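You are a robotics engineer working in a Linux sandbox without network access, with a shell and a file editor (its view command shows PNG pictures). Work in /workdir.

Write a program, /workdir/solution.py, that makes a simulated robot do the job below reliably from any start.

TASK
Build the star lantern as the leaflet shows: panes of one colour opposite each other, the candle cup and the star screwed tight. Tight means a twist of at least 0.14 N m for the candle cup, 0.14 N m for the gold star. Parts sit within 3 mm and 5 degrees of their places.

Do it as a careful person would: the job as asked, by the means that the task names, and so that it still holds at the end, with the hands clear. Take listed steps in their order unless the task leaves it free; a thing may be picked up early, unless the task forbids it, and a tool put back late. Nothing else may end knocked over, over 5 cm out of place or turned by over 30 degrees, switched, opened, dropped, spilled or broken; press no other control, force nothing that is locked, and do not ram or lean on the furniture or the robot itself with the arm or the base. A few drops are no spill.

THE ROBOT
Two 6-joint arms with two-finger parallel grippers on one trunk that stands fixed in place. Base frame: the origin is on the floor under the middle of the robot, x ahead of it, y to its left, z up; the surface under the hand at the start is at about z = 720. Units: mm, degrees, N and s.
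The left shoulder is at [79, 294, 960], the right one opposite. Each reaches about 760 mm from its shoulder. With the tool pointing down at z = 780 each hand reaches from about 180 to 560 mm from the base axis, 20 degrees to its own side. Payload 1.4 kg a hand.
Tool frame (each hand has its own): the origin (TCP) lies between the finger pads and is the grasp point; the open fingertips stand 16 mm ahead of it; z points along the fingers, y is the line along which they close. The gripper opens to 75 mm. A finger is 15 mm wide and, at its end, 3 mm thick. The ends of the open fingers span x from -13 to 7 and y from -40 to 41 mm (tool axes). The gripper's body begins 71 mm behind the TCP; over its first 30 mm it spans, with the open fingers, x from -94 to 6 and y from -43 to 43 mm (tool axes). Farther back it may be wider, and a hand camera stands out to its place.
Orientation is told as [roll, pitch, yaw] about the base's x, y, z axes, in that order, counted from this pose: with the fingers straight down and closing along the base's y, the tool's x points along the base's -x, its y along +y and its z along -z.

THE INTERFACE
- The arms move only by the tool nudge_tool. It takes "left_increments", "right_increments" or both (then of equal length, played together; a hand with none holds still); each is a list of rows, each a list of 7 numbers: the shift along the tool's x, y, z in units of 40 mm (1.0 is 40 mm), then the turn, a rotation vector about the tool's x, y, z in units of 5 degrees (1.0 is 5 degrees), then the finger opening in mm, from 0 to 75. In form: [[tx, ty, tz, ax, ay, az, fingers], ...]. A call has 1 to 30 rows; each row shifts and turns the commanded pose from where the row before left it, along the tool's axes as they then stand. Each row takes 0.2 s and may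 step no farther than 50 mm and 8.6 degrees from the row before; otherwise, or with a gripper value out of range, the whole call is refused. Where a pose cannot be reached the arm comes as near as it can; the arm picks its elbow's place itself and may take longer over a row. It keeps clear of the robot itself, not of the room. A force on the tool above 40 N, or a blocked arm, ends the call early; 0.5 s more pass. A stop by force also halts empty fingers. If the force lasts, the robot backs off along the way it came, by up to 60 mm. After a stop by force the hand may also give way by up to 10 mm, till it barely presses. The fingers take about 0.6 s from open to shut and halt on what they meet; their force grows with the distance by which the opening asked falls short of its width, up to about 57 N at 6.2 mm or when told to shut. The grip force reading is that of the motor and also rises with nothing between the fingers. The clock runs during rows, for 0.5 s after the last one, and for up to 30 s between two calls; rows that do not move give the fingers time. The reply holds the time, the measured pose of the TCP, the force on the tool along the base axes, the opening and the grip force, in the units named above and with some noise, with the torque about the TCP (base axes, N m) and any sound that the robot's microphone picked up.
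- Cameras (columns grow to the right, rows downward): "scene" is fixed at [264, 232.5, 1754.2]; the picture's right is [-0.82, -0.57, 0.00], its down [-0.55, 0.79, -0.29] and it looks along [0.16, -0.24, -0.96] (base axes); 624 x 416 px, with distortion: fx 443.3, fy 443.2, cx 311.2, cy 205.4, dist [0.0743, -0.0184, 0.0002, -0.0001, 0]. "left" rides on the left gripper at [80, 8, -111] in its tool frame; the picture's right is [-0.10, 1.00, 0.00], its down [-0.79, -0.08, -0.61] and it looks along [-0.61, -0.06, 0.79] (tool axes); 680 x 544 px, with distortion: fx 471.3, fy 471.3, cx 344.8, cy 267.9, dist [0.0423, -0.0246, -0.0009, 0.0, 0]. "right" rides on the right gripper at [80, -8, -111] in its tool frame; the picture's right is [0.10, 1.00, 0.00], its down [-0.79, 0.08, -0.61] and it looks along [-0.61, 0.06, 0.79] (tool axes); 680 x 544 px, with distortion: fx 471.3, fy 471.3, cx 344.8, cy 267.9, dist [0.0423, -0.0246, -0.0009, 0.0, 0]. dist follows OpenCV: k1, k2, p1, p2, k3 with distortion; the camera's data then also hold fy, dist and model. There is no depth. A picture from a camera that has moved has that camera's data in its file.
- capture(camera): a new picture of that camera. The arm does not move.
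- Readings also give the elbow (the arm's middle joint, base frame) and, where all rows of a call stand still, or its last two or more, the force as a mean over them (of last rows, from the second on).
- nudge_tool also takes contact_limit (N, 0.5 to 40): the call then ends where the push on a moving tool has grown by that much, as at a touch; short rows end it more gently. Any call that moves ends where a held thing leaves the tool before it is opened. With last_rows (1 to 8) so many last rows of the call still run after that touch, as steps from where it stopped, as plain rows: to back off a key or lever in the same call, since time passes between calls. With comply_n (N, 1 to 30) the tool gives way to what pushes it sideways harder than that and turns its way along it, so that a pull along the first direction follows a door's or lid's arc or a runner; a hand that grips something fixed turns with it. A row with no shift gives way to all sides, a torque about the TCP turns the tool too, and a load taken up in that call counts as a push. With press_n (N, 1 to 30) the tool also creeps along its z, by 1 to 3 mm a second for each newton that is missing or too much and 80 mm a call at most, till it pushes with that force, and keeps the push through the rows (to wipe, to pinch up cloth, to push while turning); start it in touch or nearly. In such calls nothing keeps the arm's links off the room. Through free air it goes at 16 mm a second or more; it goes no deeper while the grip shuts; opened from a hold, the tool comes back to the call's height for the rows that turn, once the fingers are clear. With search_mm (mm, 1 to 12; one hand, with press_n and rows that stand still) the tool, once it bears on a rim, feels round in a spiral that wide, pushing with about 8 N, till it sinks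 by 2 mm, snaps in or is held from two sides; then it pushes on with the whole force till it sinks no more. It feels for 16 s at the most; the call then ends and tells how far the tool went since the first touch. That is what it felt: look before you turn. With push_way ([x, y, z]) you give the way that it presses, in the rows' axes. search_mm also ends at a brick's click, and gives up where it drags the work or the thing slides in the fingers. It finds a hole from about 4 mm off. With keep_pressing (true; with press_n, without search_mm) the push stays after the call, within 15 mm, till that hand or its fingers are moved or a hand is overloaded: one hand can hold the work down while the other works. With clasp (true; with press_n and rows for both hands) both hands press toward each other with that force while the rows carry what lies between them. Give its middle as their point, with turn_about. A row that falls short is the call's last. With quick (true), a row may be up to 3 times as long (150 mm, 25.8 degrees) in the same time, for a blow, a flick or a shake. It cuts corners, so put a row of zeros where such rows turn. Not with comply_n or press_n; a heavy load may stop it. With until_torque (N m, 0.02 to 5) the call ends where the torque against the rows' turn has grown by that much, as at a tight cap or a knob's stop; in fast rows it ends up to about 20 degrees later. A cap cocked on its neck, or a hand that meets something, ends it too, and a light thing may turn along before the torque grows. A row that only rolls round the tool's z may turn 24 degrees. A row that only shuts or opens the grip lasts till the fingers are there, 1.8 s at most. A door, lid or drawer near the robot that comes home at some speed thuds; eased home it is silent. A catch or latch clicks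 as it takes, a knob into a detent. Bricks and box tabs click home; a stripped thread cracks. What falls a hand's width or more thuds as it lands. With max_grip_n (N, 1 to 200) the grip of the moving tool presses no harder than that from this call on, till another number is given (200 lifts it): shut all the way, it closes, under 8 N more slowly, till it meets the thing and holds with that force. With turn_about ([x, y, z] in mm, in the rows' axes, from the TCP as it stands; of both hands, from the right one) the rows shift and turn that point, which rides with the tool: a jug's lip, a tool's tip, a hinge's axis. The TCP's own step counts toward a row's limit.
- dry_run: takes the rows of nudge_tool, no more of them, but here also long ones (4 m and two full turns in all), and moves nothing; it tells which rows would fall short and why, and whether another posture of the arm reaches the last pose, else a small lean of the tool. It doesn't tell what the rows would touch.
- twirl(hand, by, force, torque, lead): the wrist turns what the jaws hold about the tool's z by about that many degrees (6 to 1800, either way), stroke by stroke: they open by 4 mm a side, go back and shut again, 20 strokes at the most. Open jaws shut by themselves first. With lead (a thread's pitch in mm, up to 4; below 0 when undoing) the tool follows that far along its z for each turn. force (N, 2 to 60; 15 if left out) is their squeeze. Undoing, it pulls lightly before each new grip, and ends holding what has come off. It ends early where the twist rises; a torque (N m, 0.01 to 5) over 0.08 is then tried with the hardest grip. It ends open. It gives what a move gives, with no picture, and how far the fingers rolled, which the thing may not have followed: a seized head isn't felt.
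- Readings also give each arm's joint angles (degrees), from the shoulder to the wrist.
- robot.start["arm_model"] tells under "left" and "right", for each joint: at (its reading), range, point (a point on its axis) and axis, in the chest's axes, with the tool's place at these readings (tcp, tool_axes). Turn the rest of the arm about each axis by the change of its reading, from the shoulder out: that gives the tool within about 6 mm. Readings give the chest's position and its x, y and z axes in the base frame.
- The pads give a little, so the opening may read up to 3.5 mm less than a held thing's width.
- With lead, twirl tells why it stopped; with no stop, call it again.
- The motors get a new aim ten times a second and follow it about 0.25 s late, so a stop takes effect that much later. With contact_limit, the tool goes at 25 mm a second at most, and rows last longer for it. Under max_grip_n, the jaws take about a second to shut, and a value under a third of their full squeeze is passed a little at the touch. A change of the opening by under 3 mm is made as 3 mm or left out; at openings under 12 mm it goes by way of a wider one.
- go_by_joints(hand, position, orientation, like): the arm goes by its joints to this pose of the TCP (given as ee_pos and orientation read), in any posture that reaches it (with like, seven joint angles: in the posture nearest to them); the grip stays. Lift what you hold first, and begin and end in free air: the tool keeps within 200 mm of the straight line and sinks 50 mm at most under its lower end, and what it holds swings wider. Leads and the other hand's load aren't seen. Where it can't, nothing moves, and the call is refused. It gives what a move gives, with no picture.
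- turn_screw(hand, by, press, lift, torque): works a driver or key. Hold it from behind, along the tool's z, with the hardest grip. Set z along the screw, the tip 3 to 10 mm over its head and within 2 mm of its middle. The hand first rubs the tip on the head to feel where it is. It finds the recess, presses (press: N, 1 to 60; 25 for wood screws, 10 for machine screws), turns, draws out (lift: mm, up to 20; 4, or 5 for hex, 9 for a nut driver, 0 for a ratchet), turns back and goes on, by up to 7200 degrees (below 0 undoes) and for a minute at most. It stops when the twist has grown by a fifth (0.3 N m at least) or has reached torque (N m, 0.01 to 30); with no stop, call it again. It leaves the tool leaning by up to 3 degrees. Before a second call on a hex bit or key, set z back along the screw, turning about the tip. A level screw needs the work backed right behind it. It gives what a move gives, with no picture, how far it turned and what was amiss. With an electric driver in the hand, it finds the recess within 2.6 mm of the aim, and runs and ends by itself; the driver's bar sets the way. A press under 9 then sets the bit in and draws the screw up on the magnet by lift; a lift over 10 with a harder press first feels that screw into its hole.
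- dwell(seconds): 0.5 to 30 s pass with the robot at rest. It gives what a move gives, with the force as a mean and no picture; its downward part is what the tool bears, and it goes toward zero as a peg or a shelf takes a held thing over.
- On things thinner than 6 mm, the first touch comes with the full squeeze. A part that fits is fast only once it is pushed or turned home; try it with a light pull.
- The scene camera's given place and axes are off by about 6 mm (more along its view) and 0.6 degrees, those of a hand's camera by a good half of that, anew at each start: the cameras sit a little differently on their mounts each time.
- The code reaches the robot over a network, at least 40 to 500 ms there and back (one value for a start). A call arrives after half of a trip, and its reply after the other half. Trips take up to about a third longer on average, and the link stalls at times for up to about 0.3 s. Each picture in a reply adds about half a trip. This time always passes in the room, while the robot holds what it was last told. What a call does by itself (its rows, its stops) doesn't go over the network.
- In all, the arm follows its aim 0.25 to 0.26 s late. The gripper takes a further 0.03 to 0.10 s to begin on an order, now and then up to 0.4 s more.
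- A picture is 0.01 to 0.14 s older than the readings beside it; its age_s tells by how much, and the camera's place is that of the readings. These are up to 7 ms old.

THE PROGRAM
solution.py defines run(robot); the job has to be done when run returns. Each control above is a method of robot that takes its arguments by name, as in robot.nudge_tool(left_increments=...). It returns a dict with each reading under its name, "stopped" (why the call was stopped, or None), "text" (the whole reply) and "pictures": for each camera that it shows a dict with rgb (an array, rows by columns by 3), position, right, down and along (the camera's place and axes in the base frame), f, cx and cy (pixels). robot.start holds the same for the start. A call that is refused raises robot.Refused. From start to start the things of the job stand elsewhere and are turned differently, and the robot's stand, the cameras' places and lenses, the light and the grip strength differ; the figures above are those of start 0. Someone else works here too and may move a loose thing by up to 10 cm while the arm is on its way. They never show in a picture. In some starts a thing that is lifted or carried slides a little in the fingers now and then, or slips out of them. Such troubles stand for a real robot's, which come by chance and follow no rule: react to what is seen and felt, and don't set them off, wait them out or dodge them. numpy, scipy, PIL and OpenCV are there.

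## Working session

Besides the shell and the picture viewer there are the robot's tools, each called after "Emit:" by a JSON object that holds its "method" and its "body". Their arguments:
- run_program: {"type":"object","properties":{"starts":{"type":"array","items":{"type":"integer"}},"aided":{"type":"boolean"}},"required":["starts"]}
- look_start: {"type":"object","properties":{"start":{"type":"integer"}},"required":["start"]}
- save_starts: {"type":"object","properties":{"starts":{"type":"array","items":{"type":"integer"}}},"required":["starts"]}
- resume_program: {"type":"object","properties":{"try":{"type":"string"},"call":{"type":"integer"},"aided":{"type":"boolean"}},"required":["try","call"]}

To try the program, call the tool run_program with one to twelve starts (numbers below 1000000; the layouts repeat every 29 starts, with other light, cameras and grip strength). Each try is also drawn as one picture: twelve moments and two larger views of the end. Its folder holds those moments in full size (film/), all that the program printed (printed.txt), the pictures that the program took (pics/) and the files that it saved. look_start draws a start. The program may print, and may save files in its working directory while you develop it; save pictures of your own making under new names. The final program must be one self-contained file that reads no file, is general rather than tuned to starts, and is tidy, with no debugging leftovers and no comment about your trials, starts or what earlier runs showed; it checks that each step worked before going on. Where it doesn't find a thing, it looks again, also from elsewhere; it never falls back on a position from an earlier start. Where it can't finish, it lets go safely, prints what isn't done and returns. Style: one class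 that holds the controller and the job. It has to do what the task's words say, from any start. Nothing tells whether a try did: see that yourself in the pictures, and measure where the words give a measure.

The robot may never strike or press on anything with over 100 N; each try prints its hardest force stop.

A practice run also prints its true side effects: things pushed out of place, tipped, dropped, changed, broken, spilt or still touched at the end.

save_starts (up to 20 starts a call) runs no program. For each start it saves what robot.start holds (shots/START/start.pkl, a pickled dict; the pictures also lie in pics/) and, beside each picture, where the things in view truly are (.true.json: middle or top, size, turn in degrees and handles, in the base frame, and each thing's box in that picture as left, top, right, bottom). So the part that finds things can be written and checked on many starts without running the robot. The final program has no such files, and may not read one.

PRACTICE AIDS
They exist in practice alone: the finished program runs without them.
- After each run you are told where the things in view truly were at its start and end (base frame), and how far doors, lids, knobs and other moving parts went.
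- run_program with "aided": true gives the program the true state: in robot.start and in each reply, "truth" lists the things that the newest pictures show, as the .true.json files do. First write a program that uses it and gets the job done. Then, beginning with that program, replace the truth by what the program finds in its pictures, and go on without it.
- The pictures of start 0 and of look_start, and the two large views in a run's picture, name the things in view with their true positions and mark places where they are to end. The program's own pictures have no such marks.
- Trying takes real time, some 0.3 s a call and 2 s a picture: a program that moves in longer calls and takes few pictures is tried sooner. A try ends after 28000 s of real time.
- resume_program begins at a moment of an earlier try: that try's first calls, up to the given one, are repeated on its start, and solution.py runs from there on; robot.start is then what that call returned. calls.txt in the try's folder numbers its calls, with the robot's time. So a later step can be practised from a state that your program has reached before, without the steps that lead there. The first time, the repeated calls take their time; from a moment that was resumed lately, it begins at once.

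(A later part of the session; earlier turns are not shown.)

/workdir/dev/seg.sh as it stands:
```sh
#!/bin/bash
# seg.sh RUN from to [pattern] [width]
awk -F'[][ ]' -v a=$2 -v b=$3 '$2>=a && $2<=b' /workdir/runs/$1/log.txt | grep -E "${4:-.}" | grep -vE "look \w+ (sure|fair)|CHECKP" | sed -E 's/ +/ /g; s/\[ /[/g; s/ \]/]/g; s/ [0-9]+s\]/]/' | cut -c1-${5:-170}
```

```bash
cd /workdir; dev/seg.sh 035_start58 640 935 'STEP|PLAN|IN |LAPS|REPORT|line|SHORT|STOP|SWUNG|TOOK|SOUND|UNSURE' 165 | cut -c1-165 | head -90
```

```text
[640] off SWUNG1 [3.12 1.46 28.53 0.97 -2.72 0.43] F [6.4 0.8 -2.6] aim-q [0. -1.94 0. -0.03 0.01 -0.04] w 1.9
[643] look right UNSURE 0.0 0 chg [0. 0. 0. 0. 0. 0.] cpu 0.2
[647] look right UNSURE 0.0 0 chg [0. 0. 0. 0. 0. 0.] cpu 0.2
[647] line 19 [4.66 0.13 34.24 0.42 -1.05 -0.11]
[659] look right UNSURE 0.0 0 chg [0. 0. 0. 0. 0. 0.] cpu 0.2
[659] line 19 [3.68 0.99 16.88 0.81 -1.78 0.17]
[666] look right UNSURE 0.0 0 chg [0. 0. 0. 0. 0. 0.] cpu 0.2
[666] line 19 [2.02 0.32 17.86 0.75 -1.27 0.]
[667] off SWUNG1 [0.16 0.04 8.37 0.46 -0.41 0.04] F [-3.5 -1.6 1.9] aim-q [-0.04 2.43 -0.45 0.18 -0.01 -0.01] w 1.9
[669] look right UNSURE 0.0 0 chg [0. 0. 0. 0. 0. 0.] cpu 0.2
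[669] line 8.37 [0.74 -0.03 9.98 0.46 -0.59 0.09]
[670] off SWUNG1 [0.92 0.12 -1.06 0.28 0.05 0.13] F [-3.9 -1.5 2.] aim-q [0. 2.7 -0.31 0.67 -0.06 0.] w 1.9
[670] off IN False [0.92 0.12 -1.06 0.28 0.05 0.13] F [-3.9 -1.5 2.] aim-q [0. 2.7 -0.31 0.67 -0.06 0.] w 1.9
[671] off SWUNG1 [2.75 0.87 11.12 0.7 -1.18 0.14] F [11.2 3.4 0.6] aim-q [0. -1.72 -0.14 0.24 0. -0.] w 1.9
[673] look right UNSURE 0.0 0 chg [0. 0. 0. 0. 0. 0.] cpu 0.2
[673] line 11.0 [1.41 0.47 8.37 0.67 -0.99 0.11]
[685] look right UNSURE 0.0 0 chg [0. 0. 0. 0. 0. 0.] cpu 0.2
[685] line 11.0 [3.38 0.44 14.49 0.66 -1.27 -0.32]
[696] look right UNSURE 0.0 0 chg [0. 0. 0. 0. 0. 0.] cpu 0.2
[696] line 11.0 [1.2 1.67 13.8 0.56 -0.79 -0.43]
[703] look right UNSURE 0.0 0 chg [0. 0. 0. 0. 0. 0.] cpu 0.2
[703] line 11.0 [1.03 -1.11 9.44 0.11 -1.19 0.19]
[704] off SWUNG1 [-0.16 -1.28 -2.79 -0.15 -0.22 0.25] F [-10.6 -3. -0.3] aim-q [0. 2.59 -0.31 0.39 -0.1 0.02] w 1.9
[704] off IN False [-0.16 -1.28 -2.79 -0.15 -0.22 0.25] F [-10.6 -3. -0.3] aim-q [0. 2.59 -0.31 0.39 -0.1 0.02] w 1.9
[705] off SWUNG1 [2.28 -0.35 14.96 0.33 -1.7 0.27] F [14. 3.8 1.6] aim-q [0. -1.81 0.89 -0.64 0.01 -0.06] w 1.9
[707] look right UNSURE 0.0 0 chg [0. 0. 0. 0. 0. 0.] cpu 0.1
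[707] line 11.0 [3.4 0.52 16.2 0.4 -1.68 0.04]
[716] look right UNSURE 0.0 0 chg [0. 0. 0. 0. 0. 0.] cpu 0.2
[716] line 11.0 [1.86 0.7 11.91 0.39 -0.85 -0.09]
[717] off SWUNG1 [0.62 0.45 -2.3 0.07 0.28 -0.03] F [-10.4 -2.6 0.8] aim-q [0. 2.57 -0.24 0.35 -0.09 -0.01] w 1.9
[717] off IN False [0.62 0.45 -2.3 0.07 0.28 -0.03] F [-10.4 -2.6 0.8] aim-q [0. 2.57 -0.24 0.35 -0.09 -0.01] w 1.9
[718] off SWUNG1 [2.87 1.36 14.68 0.57 -1.21 -0.02] F [10.1 2.1 -0.1] aim-q [0. -1.64 0.42 -0.26 0.01 -0.] w 1.9
[719] off SWUNG1 [4.02 1.74 28.71 0.96 -2.46 -0.04] F [5.8 1.9 -0.6] aim-q [0. -1.98 0.02 -0.06 0.05 -0.] w 1.9
[722] look right UNSURE 0.0 0 chg [0. 0. 0. 0. 0. 0.] cpu 0.2
[726] look right UNSURE 0.0 0 chg [0. 0. 0. 0. 0. 0.] cpu 0.2
[726] line 19 [0.48 0.99 28.1 0.18 -0.08 0.03]
[735] look right UNSURE 0.0 0 chg [0. 0. 0. 0. 0. 0.] cpu 0.2
[735] line 19 [4.2 1.57 22.59 0.69 -2.56 0.18]
[741] look right UNSURE 0.0 0 chg [0. 0. 0. 0. 0. 0.] cpu 0.2
[741] line 19 [-0.82 0.36 15.04 0.29 -1.04 -0.02]
[749] look right UNSURE 0.0 0 chg [0. 0. 0. 0. 0. 0.] cpu 0.2
[749] line 19 [2.46 1.12 20.06 0.49 -1.95 0.13]
[750] off SWUNG1 [1.98 0.85 9.04 0.21 -1.11 0.12] F [-9.8 -3.5 -1.2] aim-q [0. 2.25 -0.17 0.3 -0.01 0.] w 1.9
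[752] look right UNSURE 0.0 0 chg [0. 0. 0. 0. 0. 0.] cpu 0.2
[752] line 9.04 [1.74 -0.19 9.81 0.23 -1.17 0.35]
[763] look right UNSURE 0.0 0 chg [0. 0. 0. 0. 0. 0.] cpu 0.2
[763] line 9.04 [1.51 -1.29 3.25 0.01 0.34 -0.37]
[772] look right UNSURE 0.0 0 chg [0. 0. 0. 0. 0. 0.] cpu 0.2
[772] line 9.04 [0.32 -0.09 7.9 -0.07 -0.8 0.09]
[773] off SWUNG1 [-0.48 0.67 -2.36 -0.11 -0.2 0.28] F [-7.4 -2.8 0.6] aim-q [-0.03 2.74 -0.69 0.88 -0.23 0.] w 1.9
[773] off IN False [-0.48 0.67 -2.36 -0.11 -0.2 0.28] F [-7.4 -2.8 0.6] aim-q [-0.03 2.74 -0.69 0.88 -0.23 0.] w 1.9
[774] off SWUNG1 [0.28 1.13 8.15 0.19 -1.02 0.31] F [12.5 3.5 1.5] aim-q [0. -2.08 0.17 -0.24 -0.02 -0.] w 1.9
[776] look right UNSURE 0.0 0 chg [0. 0. 0. 0. 0. 0.] cpu 0.2
[776] line 8.15 [1.39 0.4 7.34 0.21 -0.95 0.5]
[787] look right UNSURE 0.0 0 chg [0. 0. 0. 0. 0. 0.] cpu 0.2
[787] REPORT Setback: the post is not as it was left
[789] PLAN pane right 3.75 grip [0. 0. 110.] tilt 70 berth h128 lean8 cpu 0
[792] look right UNSURE 0.0 0 chg [0. 0. 0. 0. 0. 0.] cpu 0.2
[796] look right UNSURE 0.0 0 chg [0. 0. 0. 0. 0. 0.] cpu 0.2
[796] line 19 [0.12 2.83 33.19 0.17 -0.29 -0.04]
[800] look right UNSURE 0.0 0 chg [0. 0. 0. 0. 0. 0.] cpu 0.2
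[800] line 19 [1.36 2.17 18.34 0.59 -1.38 0.24]
[806] look right UNSURE 0.0 0 chg [0. 0. 0. 0. 0. 0.] cpu 0.2
[806] line 19 [4. -0.82 20.97 0.7 -1.74 -0.06]
[818] look right UNSURE 0.0 0 chg [0. 0. 0. 0. 0. 0.] cpu 0.2
[818] line 19 [1.72 -0.59 18.5 0.75 -1.03 -0.11]
[819] off SWUNG1 [2.09 -0.57 7.32 0.48 -0.22 -0.12] F [-8.7 -2.4 -1.4] aim-q [0. 1.81 0.27 0.17 -0.01 0.01] w 1.9
[821] look right UNSURE 0.0 0 chg [0. 0. 0. 0. 0. 0.] cpu 0.2
[821] line 7.32 [2.03 -1.14 7.94 0.39 -0.31 -0.29]
[832] look right UNSURE 0.0 0 chg [0. 0. 0. 0. 0. 0.] cpu 0.2
[832] line 7.32 [-1.77 -1.72 -0.58 0.33 1.05 -0.05]
[844] look right UNSURE 0.0 0 chg [0. 0. 0. 0. 0. 0.] cpu 0.2
[844] line 7.32 [2. 2.2 11.67 1.75 -0.46 -0.58]
[856] look right UNSURE 0.0 0 chg [0. 0. 0. 0. 0. 0.] cpu 0.2
[856] line 7.32 [3.65 1.42 11.64 1.35 -1.8 0.88]
[868] look right UNSURE 0.0 0 chg [0. 0. 0. 0. 0. 0.] cpu 0.2
[868] line 7.32 [3.02 1.94 10.93 2.61 -0.65 0.37]
[880] look right UNSURE 0.0 0 chg [0. 0. 0. 0. 0. 0.] cpu 0.2
[880] line 7.32 [1.84 2.69 10.86 3.23 -0.28 -0.58]
[892] look right UNSURE 0.0 0 chg [0. 0. 0. 0. 0. 0.] cpu 0.2
[892] REPORT Setback: the post is not as it was left
[897] SHORT right [0.56 3.86 1.53 -0.95 -0.36 -0.96] goal [21.66 1.32 68.94 -142.95 -21.7 -8.88] time: 1824.5
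[899] SHORT right [0.28 4.18 1.1 -0.06 -0.05 -1.25] goal [21.66 1.32 68.94 -142.95 -21.7 -8.88] time: 1827.4
[901] SHORT right [0.26 3.69 1. 0.85 0.06 -1.22] goal [21.66 1.32 68.94 -142.95 -21.7 -8.88] time: 1830.3
[901] REPORT Setback: the right arm does not get to its goal
[901] PLAN pane right 3.7 grip [0. 0. 110.] tilt 70 berth h128 lean8 cpu 1
[904] STOP nudge_tool stopped in row 6 (right hand): the arm was blocked; the commanded pose is now the measured one
[907] STOP nudge_tool stopped in row 15 (right hand): the arm was blocked; the commanded pose is now the measured one
[910] SHORT right [0.23 4.28 1.71 1.62 -1.18 0.04] goal [18.65 52.54 -48.2 -54.09 59.94 47.62] time: 1853.7
[910] REPORT Setback: the right arm does not get to its goal
```

View /workdir/runs/035_start58/film.png

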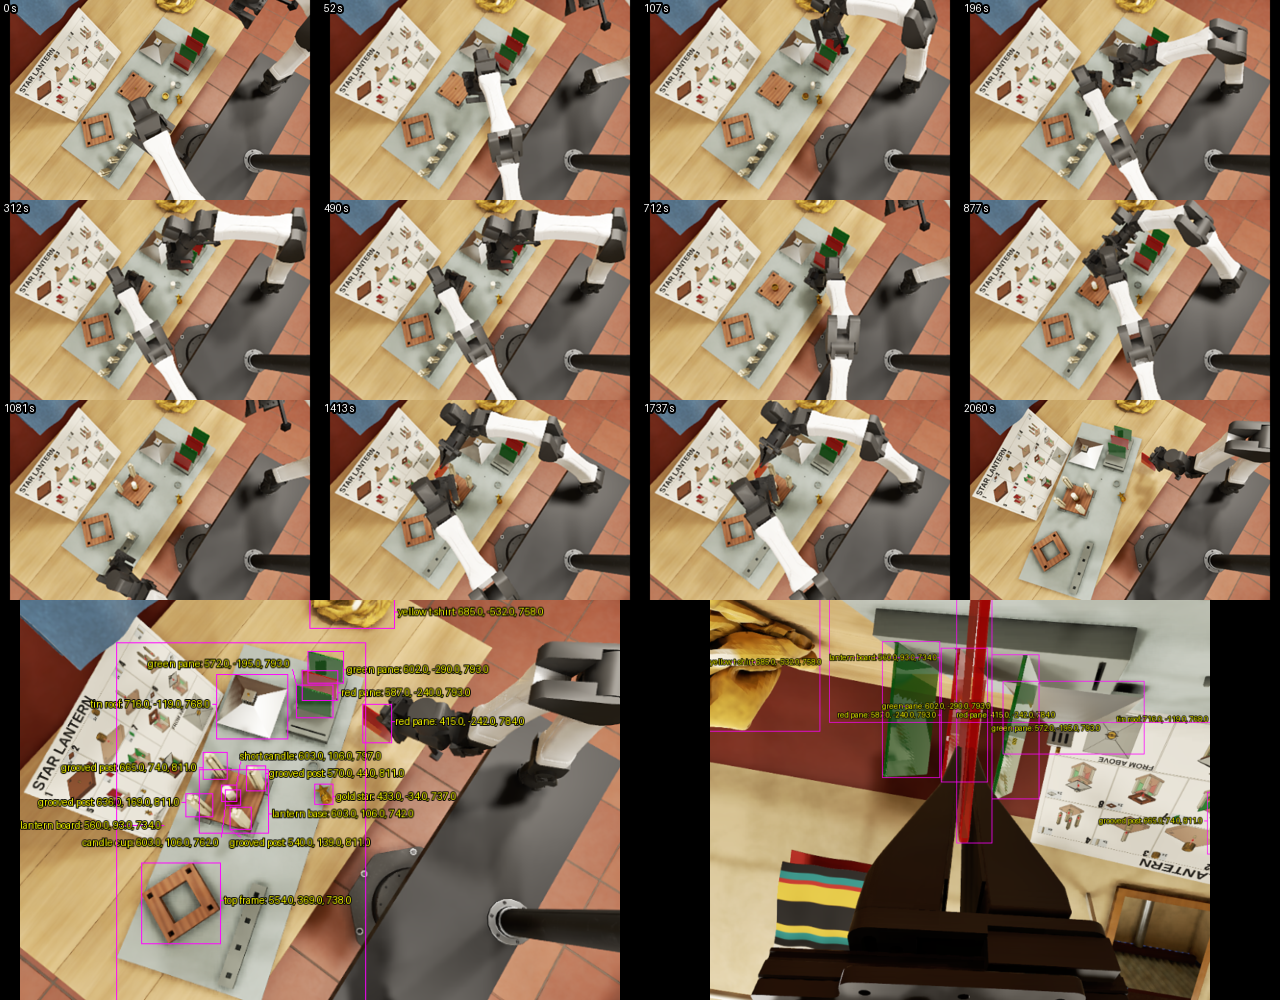

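```bash
cd /workdir; wc -l src/*; cat src/a_head* src/a_const* src/a_parts*
```

```text
    62 src/a_const.py
   139 src/a_head.py
   129 src/a_parts.py
    33 src/b0_init.py
   184 src/b_arm.py
    45 src/b_kin.py
   150 src/b_plan.py
   276 src/c_look.py
   219 src/c_vision.py
    83 src/d_survey.py
   165 src/e_choose.py
   174 src/e_grip.py
   280 src/f_fit.py
    82 src/f_screw.py
   152 src/f_steps.py
     4 src/z_run.py
  2177 total
"""Builds the star lantern with two soft arms, guided by edge models fitted to camera pictures.

Units are mm, degrees, N and s. Poses are 4x4 matrices. Every part has its origin at the middle of its foot.
"""
import itertools
from functools import partial
from types import SimpleNamespace as Record

import cv2
import numpy as np
from numpy.lib.stride_tricks import sliding_window_view
from scipy.sparse.csgraph import dijkstra
from scipy.spatial import ConvexHull
from scipy.spatial.transform import Rotation

cv2.setNumThreads(1)

X, Y, Z = np.eye(3)
DOWN = np.diag([-1.0, 1.0, -1.0])
SQUARE = np.array([(1, 1), (-1, 1), (-1, -1), (1, -1)], float)


def unit(vectors):
    return vectors / np.maximum(np.linalg.norm(vectors, axis=-1, keepdims=True), 1e-9)


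def rotation(vector):
    return cv2.Rodrigues(np.radians(np.asarray(vector, float)))[0]


def pose(position=(0, 0, 0), axes=np.eye(3)):
    matrix = np.eye(4)
    matrix[:3, :3], matrix[:3, 3] = axes, position
    return matrix


def spun(angle, axis=Z):
    return pose(axes=rotation(angle * np.asarray(axis, float)))


def inverse(matrix):
    return np.linalg.inv(matrix)


def placed(matrix, points):
    return np.asarray(points, float) @ matrix[:3, :3].T + matrix[:3, 3]


def difference(new, old):
    """The shift and the turn, in base axes, that take one pose to another."""
    relative = new[:3, :3] @ old[:3, :3].T
    return np.r_[new[:3, 3] - old[:3, 3], np.degrees(cv2.Rodrigues(relative)[0].ravel())]


def moved(matrix, change):
    change = np.r_[change, np.zeros(6 - len(change))]
    return pose(matrix[:3, 3] + change[:3], rotation(change[3:]) @ matrix[:3, :3])


def lifted(matrix, height):
    return pose(height * Z) @ matrix


def held_at(position, yaw, tilt, side=0):
    """A tool pose: fingers down, tipped forward by tilt and then swung round by yaw."""
    return pose(position, rotation(yaw * Z) @ rotation(-tilt * Y) @ rotation(side * X) @ DOWN)


def ramp(values, low, high):
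    return np.clip((values - low) / (high - low), 0, 1)


def spread(shift, turn):
    return np.diag(np.r_[np.ones(3) * shift, np.ones(3) * turn] ** 2)


def rectangle(x0, x1, y0, y1, z):
    return np.array([(x1, y1, z), (x0, y1, z), (x0, y0, z), (x1, y0, z)], float)


def square(half, z, x=0, y=0):
    return rectangle(x - half, x + half, y - half, y + half, z)


def circle(radius, z, count=20):
    angles = np.arange(count) * 2 * np.pi / count
    return np.c_[radius * np.cos(angles), radius * np.sin(angles), np.full(count, z)]


def loop(corners):
    return list(zip(corners, np.roll(corners, -1, axis=0)))


def cage(bottom, top):
    return loop(bottom) + loop(top) + list(zip(bottom, top))


def block(x0, x1, y0, y1, z0, z1):
    return np.r_[rectangle(x0, x1, y0, y1, z0), rectangle(x0, x1, y0, y1, z1)]


def pillar(half, z0, z1, x=0, y=0):
    return np.r_[square(half, z0, x, y), square(half, z1, x, y)]


def drum(radius, z0, z1):
    return np.r_[circle(radius, z0, 10), circle(radius, z1, 10)]


def faces(corners):
    """Fourteen planes (normal, distance), some perhaps repeated, that bound the convex hull of some corners."""
    planes = ConvexHull(corners).equations * [1, 1, 1, -1]
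    return np.resize(planes[np.unique(planes.round(2) + 0.0, axis=0, return_index=True)[1]], (14, 4))


def filling(corners):
    """The corners of a convex solid and a coarse grid of points in it."""
    ticks = [np.linspace(low, high, int((high - low) / 15) + 2) for low, high in zip(corners.min(0), corners.max(0))]
    grid, planes = np.stack(np.meshgrid(*ticks), -1).reshape(-1, 3), faces(corners)
    return np.r_[corners, grid[(grid @ planes[:, :3].T - planes[:, 3]).max(1) < 0.5]]


def shape(edges=(), solids=(), rods=(), **more):
    """Edges and round walls (radius, foot, top) show in pictures; convex solids hide and obstruct."""
    boxes = [block(*np.c_[solid.min(0), solid.max(0)].ravel()) for solid in solids]
    cloud = np.concatenate([filling(solid) for solid in solids]) if 'colour' in more else None
    return Record(edges=np.array(edges, float).reshape(-1, 2, 3), rods=rods, boxes=np.reshape(boxes, (-1, 8, 3)),
                  planes=np.reshape([faces(solid) for solid in solids], (-1, 14, 4)), solids=solids, cloud=cloud, **more)


def solids_of(bodies):
    """The planes and bounding corners of some bodies' solids in the base frame, widened by each body's blur."""
    planes, boxes = [], []
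    for body in bodies:
        normals = body.shape.planes[..., :3] @ body.pose[:3, :3].T
        distances = body.shape.planes[..., 3] + normals @ body.pose[:3, 3] + getattr(body, 'blur', 0)
        planes.append(np.dstack([normals, distances]))
        boxes.append(placed(body.pose, body.shape.boxes))
    return np.concatenate(planes), np.concatenate(boxes)


# The arm: each joint's plane of turning and its offset from the joint before, and the tool on the last one.
HINGES = [(0, 1), (2, 0), (2, 0), (2, 0), (1, 2), (0, 1)]
LINKS = np.array([(0, 0, 0), (20, 0, 0), (0, 0, 264), (245, 0, 60), (0, 0, -74), (0, 0, 0)], float)
FLANGE = pose((-44, 0, -166.35), DOWN)
LOWEST, HIGHEST = np.array([-140, -80, -58, -175, -86, -115]), np.array([140, 112, 82, -5, 86, 115])
FRICTION, LOAD_FRICTION = np.array([0.52, 0.05, 0.5, 0.62, 0.72, 0.8]), np.array([0, 1.5, 0.55, 0.5, 0.6, 0])
BACKLASH, THROW = np.array([0.065, 0.02, 0.02, 0.02, 0.03, 0.03]), np.array([0.25, 360, 360, 360, 360, 360])
SAG = np.array([0, 0.2, 0.15, 0.07, 0.35, 0])
STIFFNESS = np.radians([80e3, 80e3, 80e3, 12e3, 12e3, 12e3])

# How far the true arm may be from its readings: stand, joint offsets, sag under load, play under load, free play.
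ARM_DOUBT = np.array([11, 8, 3, 0.2, 0.2, 0.4, 0.8, 0.8, 1.0, 2.2, 2.2, 2.2, 0, 0.5, 0.5, 0.6, 0.5, 0.2,
                      0, 0, 0, 0.3, 0.4, 0.3, 0.15, 0.1, 0.1, 0.2, 0.3, 0.35])

# A finger's outline as its own camera sees it, with y counted from the finger's inner face.
FINGER_OUTLINE = np.array([(9.3, 24.1, -56.5), (8.6, 15.8, -34.5), (8.1, 7.6, -13.7), (8, 5.1, 0.7), (7.8, 3, 13.5),
                           (7.8, 0.2, 12.5), (-2.6, 0.2, 12.7), (-13.9, 0.3, 1.1), (-24.5, 0.8, -11.4),
                           (-41.9, 2.1, -30.7)])
# Its cross sections: z, far edge x, thickness.
FINGER_SECTIONS = np.array([(14, -3, 3), (-14, -27, 8), (-35, -48, 16), (-60, -88, 26), (-70, -88, 27)], float)


def finger_shape(sign):
    cuts = [rectangle(far, 8.5, 0, sign * thickness, z) for z, far, thickness in FINGER_SECTIONS]
    return shape(solids=[np.r_[a, b] for a, b in zip(cuts, cuts[1:])])


def finger_balls():
    """Balls (x, y, z, radius) that fill a finger."""
    balls = []
    for z in (12.5, 7, 1, -6, -14, -23, -33, -45, -58):
        far, thickness = (np.interp(-z, -FINGER_SECTIONS[:, 0], FINGER_SECTIONS[:, n]) for n in (1, 2))
        radius = thickness / 2
        count = int((8.5 - far) / (thickness + 4)) + 2
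        balls += [(x, radius, z, radius) for x in np.linspace(8.5 - radius, far + radius, count)]
    return np.array(balls)


FINGERS = {sign: finger_shape(sign) for sign in (-1, 1)}
FINGER_BALLS = finger_balls()
PALM = shape(solids=[block(-94, 10, -66, 66, -101, -62)])

# Solids and balls of the links, by the frame that they ride on: shoulder, elbow, wrist pitch, tool.
LINK_SHAPES = {
    0: shape(solids=[block(-45, 45, -42, 42, -40, 310)]),
    1: shape(solids=[block(-20, 275, -32, 32, 25, 95)]),
    2: shape(solids=[block(-32, 70, -34, 34, -40, 32), block(30, 102, -30, 30, -104, -40)]),
    4: shape(solids=[block(-94, 10, -45, 45, -101, -61), drum(30, -196, -101) + (-44, 0, 0),
                     block(-20, 100, -10, 10, -132, -118), block(72, 106, -24, 24, -140, -104)]),
}
LINK_BALLS = {
    1: np.array([(x, 0, 60, 46) for x in range(0, 241, 40)], float),
    2: np.array([(0, 0, 0, 48), (40, 0, -20, 42), (55, 0, -74, 39), (80, 0, -74, 39)], float),
    4: np.array([(x, y, -83, 20) for x in (-76, -53, -31, -9) for y in (-27, 0, 27)]
                + [(-44, 0, z, 32) for z in (-115, -140, -166)] + [(x, 0, -125, 10) for x in (0, 20, 40, 60)]
                + [(88, y, -121, 22) for y in (-6, 6)], float),
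}

STAND_OFF = 45
SPARE = 16


def board_shape():
    """The board with its racks, holders and corner brackets. Its origin lies under the middle of the base."""
    racks = [block(-148, -112, 176, 404, 0, 13.7), block(-175, -65, -400.3, -209.3, 0, 19.9)]
    edges = loop(rectangle(-214.8, 124.8, -419.8, 419.8, 0))
    edges += [edge for rack in racks for edge in cage(rack[:4], rack[4:])]
    edges += [edge for radius in (12.5, 18.1) for edge in loop(circle(radius, 7) + (-159.8, -139.8, 0))]
    solids = racks + [drum(18, 0, 7) + (-160, -140, 0), pillar(2.5, 0, 6, -80, -140), block(-215, 125, -420, 420, -9, 0)]
    for signs in SQUARE:
        corners = np.array([(66, 36), (75.7, 36), (75.7, 75.7), (36, 75.7), (36, 66)]) * signs
        top = np.c_[corners, np.full(5, 7.7)]
        edges += loop(top)[:4] + loop(top * (1, 1, 0))[:4]
        solids += [block(top[2, 0], end[0], top[2, 1], end[1], 0, 8) for end in top[::4]]
    return shape(edges, solids)


def plate_edges(hole):
    holes = [edge for corner in 50 * SQUARE for z in (0.3, 17.7) for edge in loop(square(hole, z, *corner))]
    return cage(square(64.9, 0.3), square(64.9, 17.7)) + holes


def post_shape():
    """A post with tenons at both ends and grooves in its -x and +y faces."""
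    edges = cage(square(9.9, 14), square(9.9, 142)) + cage(square(5, 1), square(5, 155))
    for side in (-2.05, 2.05):
        edges += [((-9.9, side, 14), (-9.9, side, 142)), ((side, 9.9, 14), (side, 9.9, 142))]
    return shape(edges, [pillar(9.9, 14, 142), pillar(5, 0.5, 155.5)], colour='post', middle=78)


def star_shape():
    angles, radii = np.arange(10) * np.pi / 5, np.tile([22, 9.5], 5)
    rim, hubs = np.c_[radii * np.sin(angles), 0 * angles, 33 + radii * np.cos(angles)], [(0, 5, 33), (0, -5, 33)]
    edges = loop(rim) + loop(circle(12.9, 1.2)) + loop(circle(12.9, 14.8))
    edges += [(corner, hub) for corner in rim[::2] for hub in hubs]
    points = [np.r_[rim[[n - 1, n, n + 1]], hubs] for n in range(0, 10, 2)]
    return shape(edges, [drum(13, 0.5, 15.5)] + points, [(12.9, 1.2, 14.8)], colour='brass', middle=22)


def pane_shape(seated=False):
    """A pane. Once it is seated, only its top shows well."""
    corners = block(-44, 44, -1.45, 1.45, 0, 127)
    return shape(loop(corners[4:]) if seated else cage(corners[:4], corners[4:]), [corners], colour='glass', middle=63.5)


SHAPES = {
    'board': board_shape(),
    'base': shape(plate_edges(5.5) + loop(circle(3, 27, 8)), [pillar(64.9, 0, 17.7), drum(3, 17, 27)], [(3, 18, 27)],
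                  colour='wood', middle=9),
    'cup': shape(loop(circle(16, 0.2)) + loop(circle(16, 29.8)) + loop(circle(13, 29.8)), [drum(16, 0, 29.8)],
                 [(16, 0, 30)], colour='brass', middle=15),
    'candle': shape(loop(circle(11, 0)) + loop(circle(11, 68.5)), [drum(11, 0, 68.5), drum(7, 68, 72), drum(1, 72, 80)],
                    [(11, 0, 68.5)], colour='wax', middle=36),
    'post': post_shape(),
    'pane': pane_shape(),
    'seated pane': pane_shape(True),
    'frame': shape(plate_edges(5.8) + cage(square(35.2, 0.3), square(35.2, 17.7)),
                   [placed(spun(90 * n), block(35.2, 64.9, -64.9, 64.9, 0.3, 17.7)) for n in range(4)],
                   colour='wood', middle=9),
    'roof': shape(cage(square(72.4, 12), square(14.9, 47)) + cage(square(14.9, 47), square(14.9, 69))[4:]
                  + loop(circle(3, 77.5, 8)),
                  [np.r_[square(72.4, 10), square(72.4, 12), square(14.9, 47)], pillar(14.9, 47, 69),
                   pillar(34, 0, 10), drum(3, 69, 77.5)], [(3, 69, 77.5)], colour='tin', middle=30),
    'star': star_shape(),
}

# Room to keep out of, in the board's frame: the table, the leaflet behind the board and what lies beside it.
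SURROUNDINGS = shape(solids=[block(-900, 600, -1200, 1200, -200, -9), block(-20, 500, -800, -445, -9, 135),
                             np.r_[rectangle(138, 600, -330, 330, -9), rectangle(215, 600, -330, 330, 300)]])

# The racks: where a part stands in each socket, how deep that is, and the turns in which it fits.
RACKS = {'post': Record(sockets=[pose((-130, 200 + 60 * n, 0)) for n in range(4)], depth=14, turns=4),
         'pane': Record(sockets=[pose((-120, -225 - 52 * n, 0)) for n in range(4)], depth=20, turns=1)}


def handling(kind, width, spots, yaws, tilts, turns, best_tilt, backs=(0,), lift=30, gap=5, hover=22, falls=(), **more):
    """The grips on a part (tool poses in its frame), how handy each is, and the turns that leave the part alike."""
    planes = solids_of([Record(shape=PALM, pose=np.eye(4), blur=3)] + [
        Record(shape=form, pose=pose(sign * (width / 2 + 1.5) * Y)) for sign, form in FINGERS.items()])[0]
    grips, merits = [], []
    for spot, yaw, tilt, back in itertools.product(spots, yaws, tilts, backs):
        grip = held_at(spot, yaw, tilt) @ pose(-back * Z)
        points = placed(inverse(grip), SHAPES[kind].cloud)
        if (planes[..., :3] @ points.T - planes[..., 3:]).max(1).min() > 0:
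            grips.append(grip)
            merits.append(-abs(tilt - best_tilt) / 150 - 0.3 * spots.index(spot) / (len(spots) + 3) - 0.03 * back)
    return Record(width=width, grips=np.array(grips), merits=np.array(merits), turns=np.array(turns), lift=lift, gap=gap,
                  hover=hover, falls=list(falls), **more)


def all_round(count):
    return [spun(360 * n / count) for n in range(count)]


def heights(*values):
    return [(0, 0, value) for value in values]


# The lift clears a part's rack, the entry is how far above its seat a part first meets the lantern, and the
# slack (shifts and turns in its own axes) is how far it may be off there. The part is brought to the hover and
# lined up at the gap, both counted from there. The stances are the ways in which it comes to rest: its tip,
# its roll and the height of its middle. The falls are further stances, after a drop or on the board's edge.
HANDLING = {
    'cup': handling('cup', 32, heights(21, 25), [0], range(-40, 131, 5), all_round(24), 35, weight=0.4, entry=9,
                    slack=(0.5, 0.5, 2.5, 1.2, 1.2, 30), stances=[(0, 0, 15)], falls=[(90, 0, 16)]),
    'candle': handling('candle', 22, heights(52, 58), [0], range(-40, 91, 10), all_round(24), 35, (0, 6), weight=0.25,
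                       entry=16, slack=(0.8, 0.8, 2.5, 2, 2, 30), stances=[(0, 0, 36)], falls=[(90, 0, 11)]),
    'post': handling('post', 20, heights(112, 128, 95), range(0, 360, 90), range(-90, 91, 10),
                     [np.eye(4), pose(156 * Z) @ spun(180, unit(Y - X))], 35, (0, 8), weight=0.3, lift=34, entry=14,
                     slack=(0.65, 0.65, 2.5, 1.2, 1.2, 1.5), stances=[(90, 0, 10), (90, 180, 10)]),
    'pane': handling('pane', 3, [(x, 0, z) for z in (110, 102, 118) for x in (0, 15, -15)], [0], range(-90, 96, 5), all_round(2),
                     60, weight=0.4, lift=40, entry=128, gap=19, hover=28, slack=(0.8, 0.45, 2.5, 1.2, 0.8, 0.4), stances=[]),
    'frame': handling('frame', 30, [(x, y, z) for z in (17, 20) for x in (0, 10, -10) for y in (50, -50)], [0],
                      range(-40, 61, 10), all_round(4), 30, weight=1.0, entry=14, gap=6,
                      slack=(0.65, 0.65, 2.5, 0.8, 0.8, 0.5), stances=[(0, 0, 9)]),
    'roof': handling('roof', 30, heights(62, 66), [0], range(-50, 101, 5), all_round(4), 35, weight=1.5, entry=10, gap=6,
                     slack=(0.6, 0.6, 2.5, 1, 1, 0.8), stances=[(0, 0, 30)]),
    'star': handling('star', 26, heights(12, 17, 6), (0, 60, 75, 90, 105, 120), range(-140, 151, 10), all_round(2), 80, (0, 5, 9),
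                     weight=0.3, entry=9, slack=(0.5, 0.5, 2.5, 1.2, 1.2, 30), stances=[(0, 0, 22), (105, 11, 9.8)],
                     falls=[(105, -11, 9.8), (90, 10, 8), (90, -10, 8), (110, 25, 12), (110, -25, 12)]),
}

# Where each part belongs in the base's frame. Posts and panes are given by the turn about the base's middle.
SEATS = {'cup': pose(18 * Z), 'candle': pose(32 * Z), 'post': pose((50, -50, 4)), 'pane': pose((0, 50, 18)),
         'frame': pose(146 * Z), 'roof': pose(154 * Z), 'star': pose(223 * Z)}

# The parts that are screwed on: the heights and tilts of the grips that may turn them, and the push that steadies them.
TURNING_SQUEEZE, TIGHT = 28, 0.22
THREADED = {'cup': Record(grips=[(23, 35), (23, 45), (24, 53), (23, 20)], push=2), 'star': Record(grips=[(12.5, 80), (13, 88)], push=4)}
```

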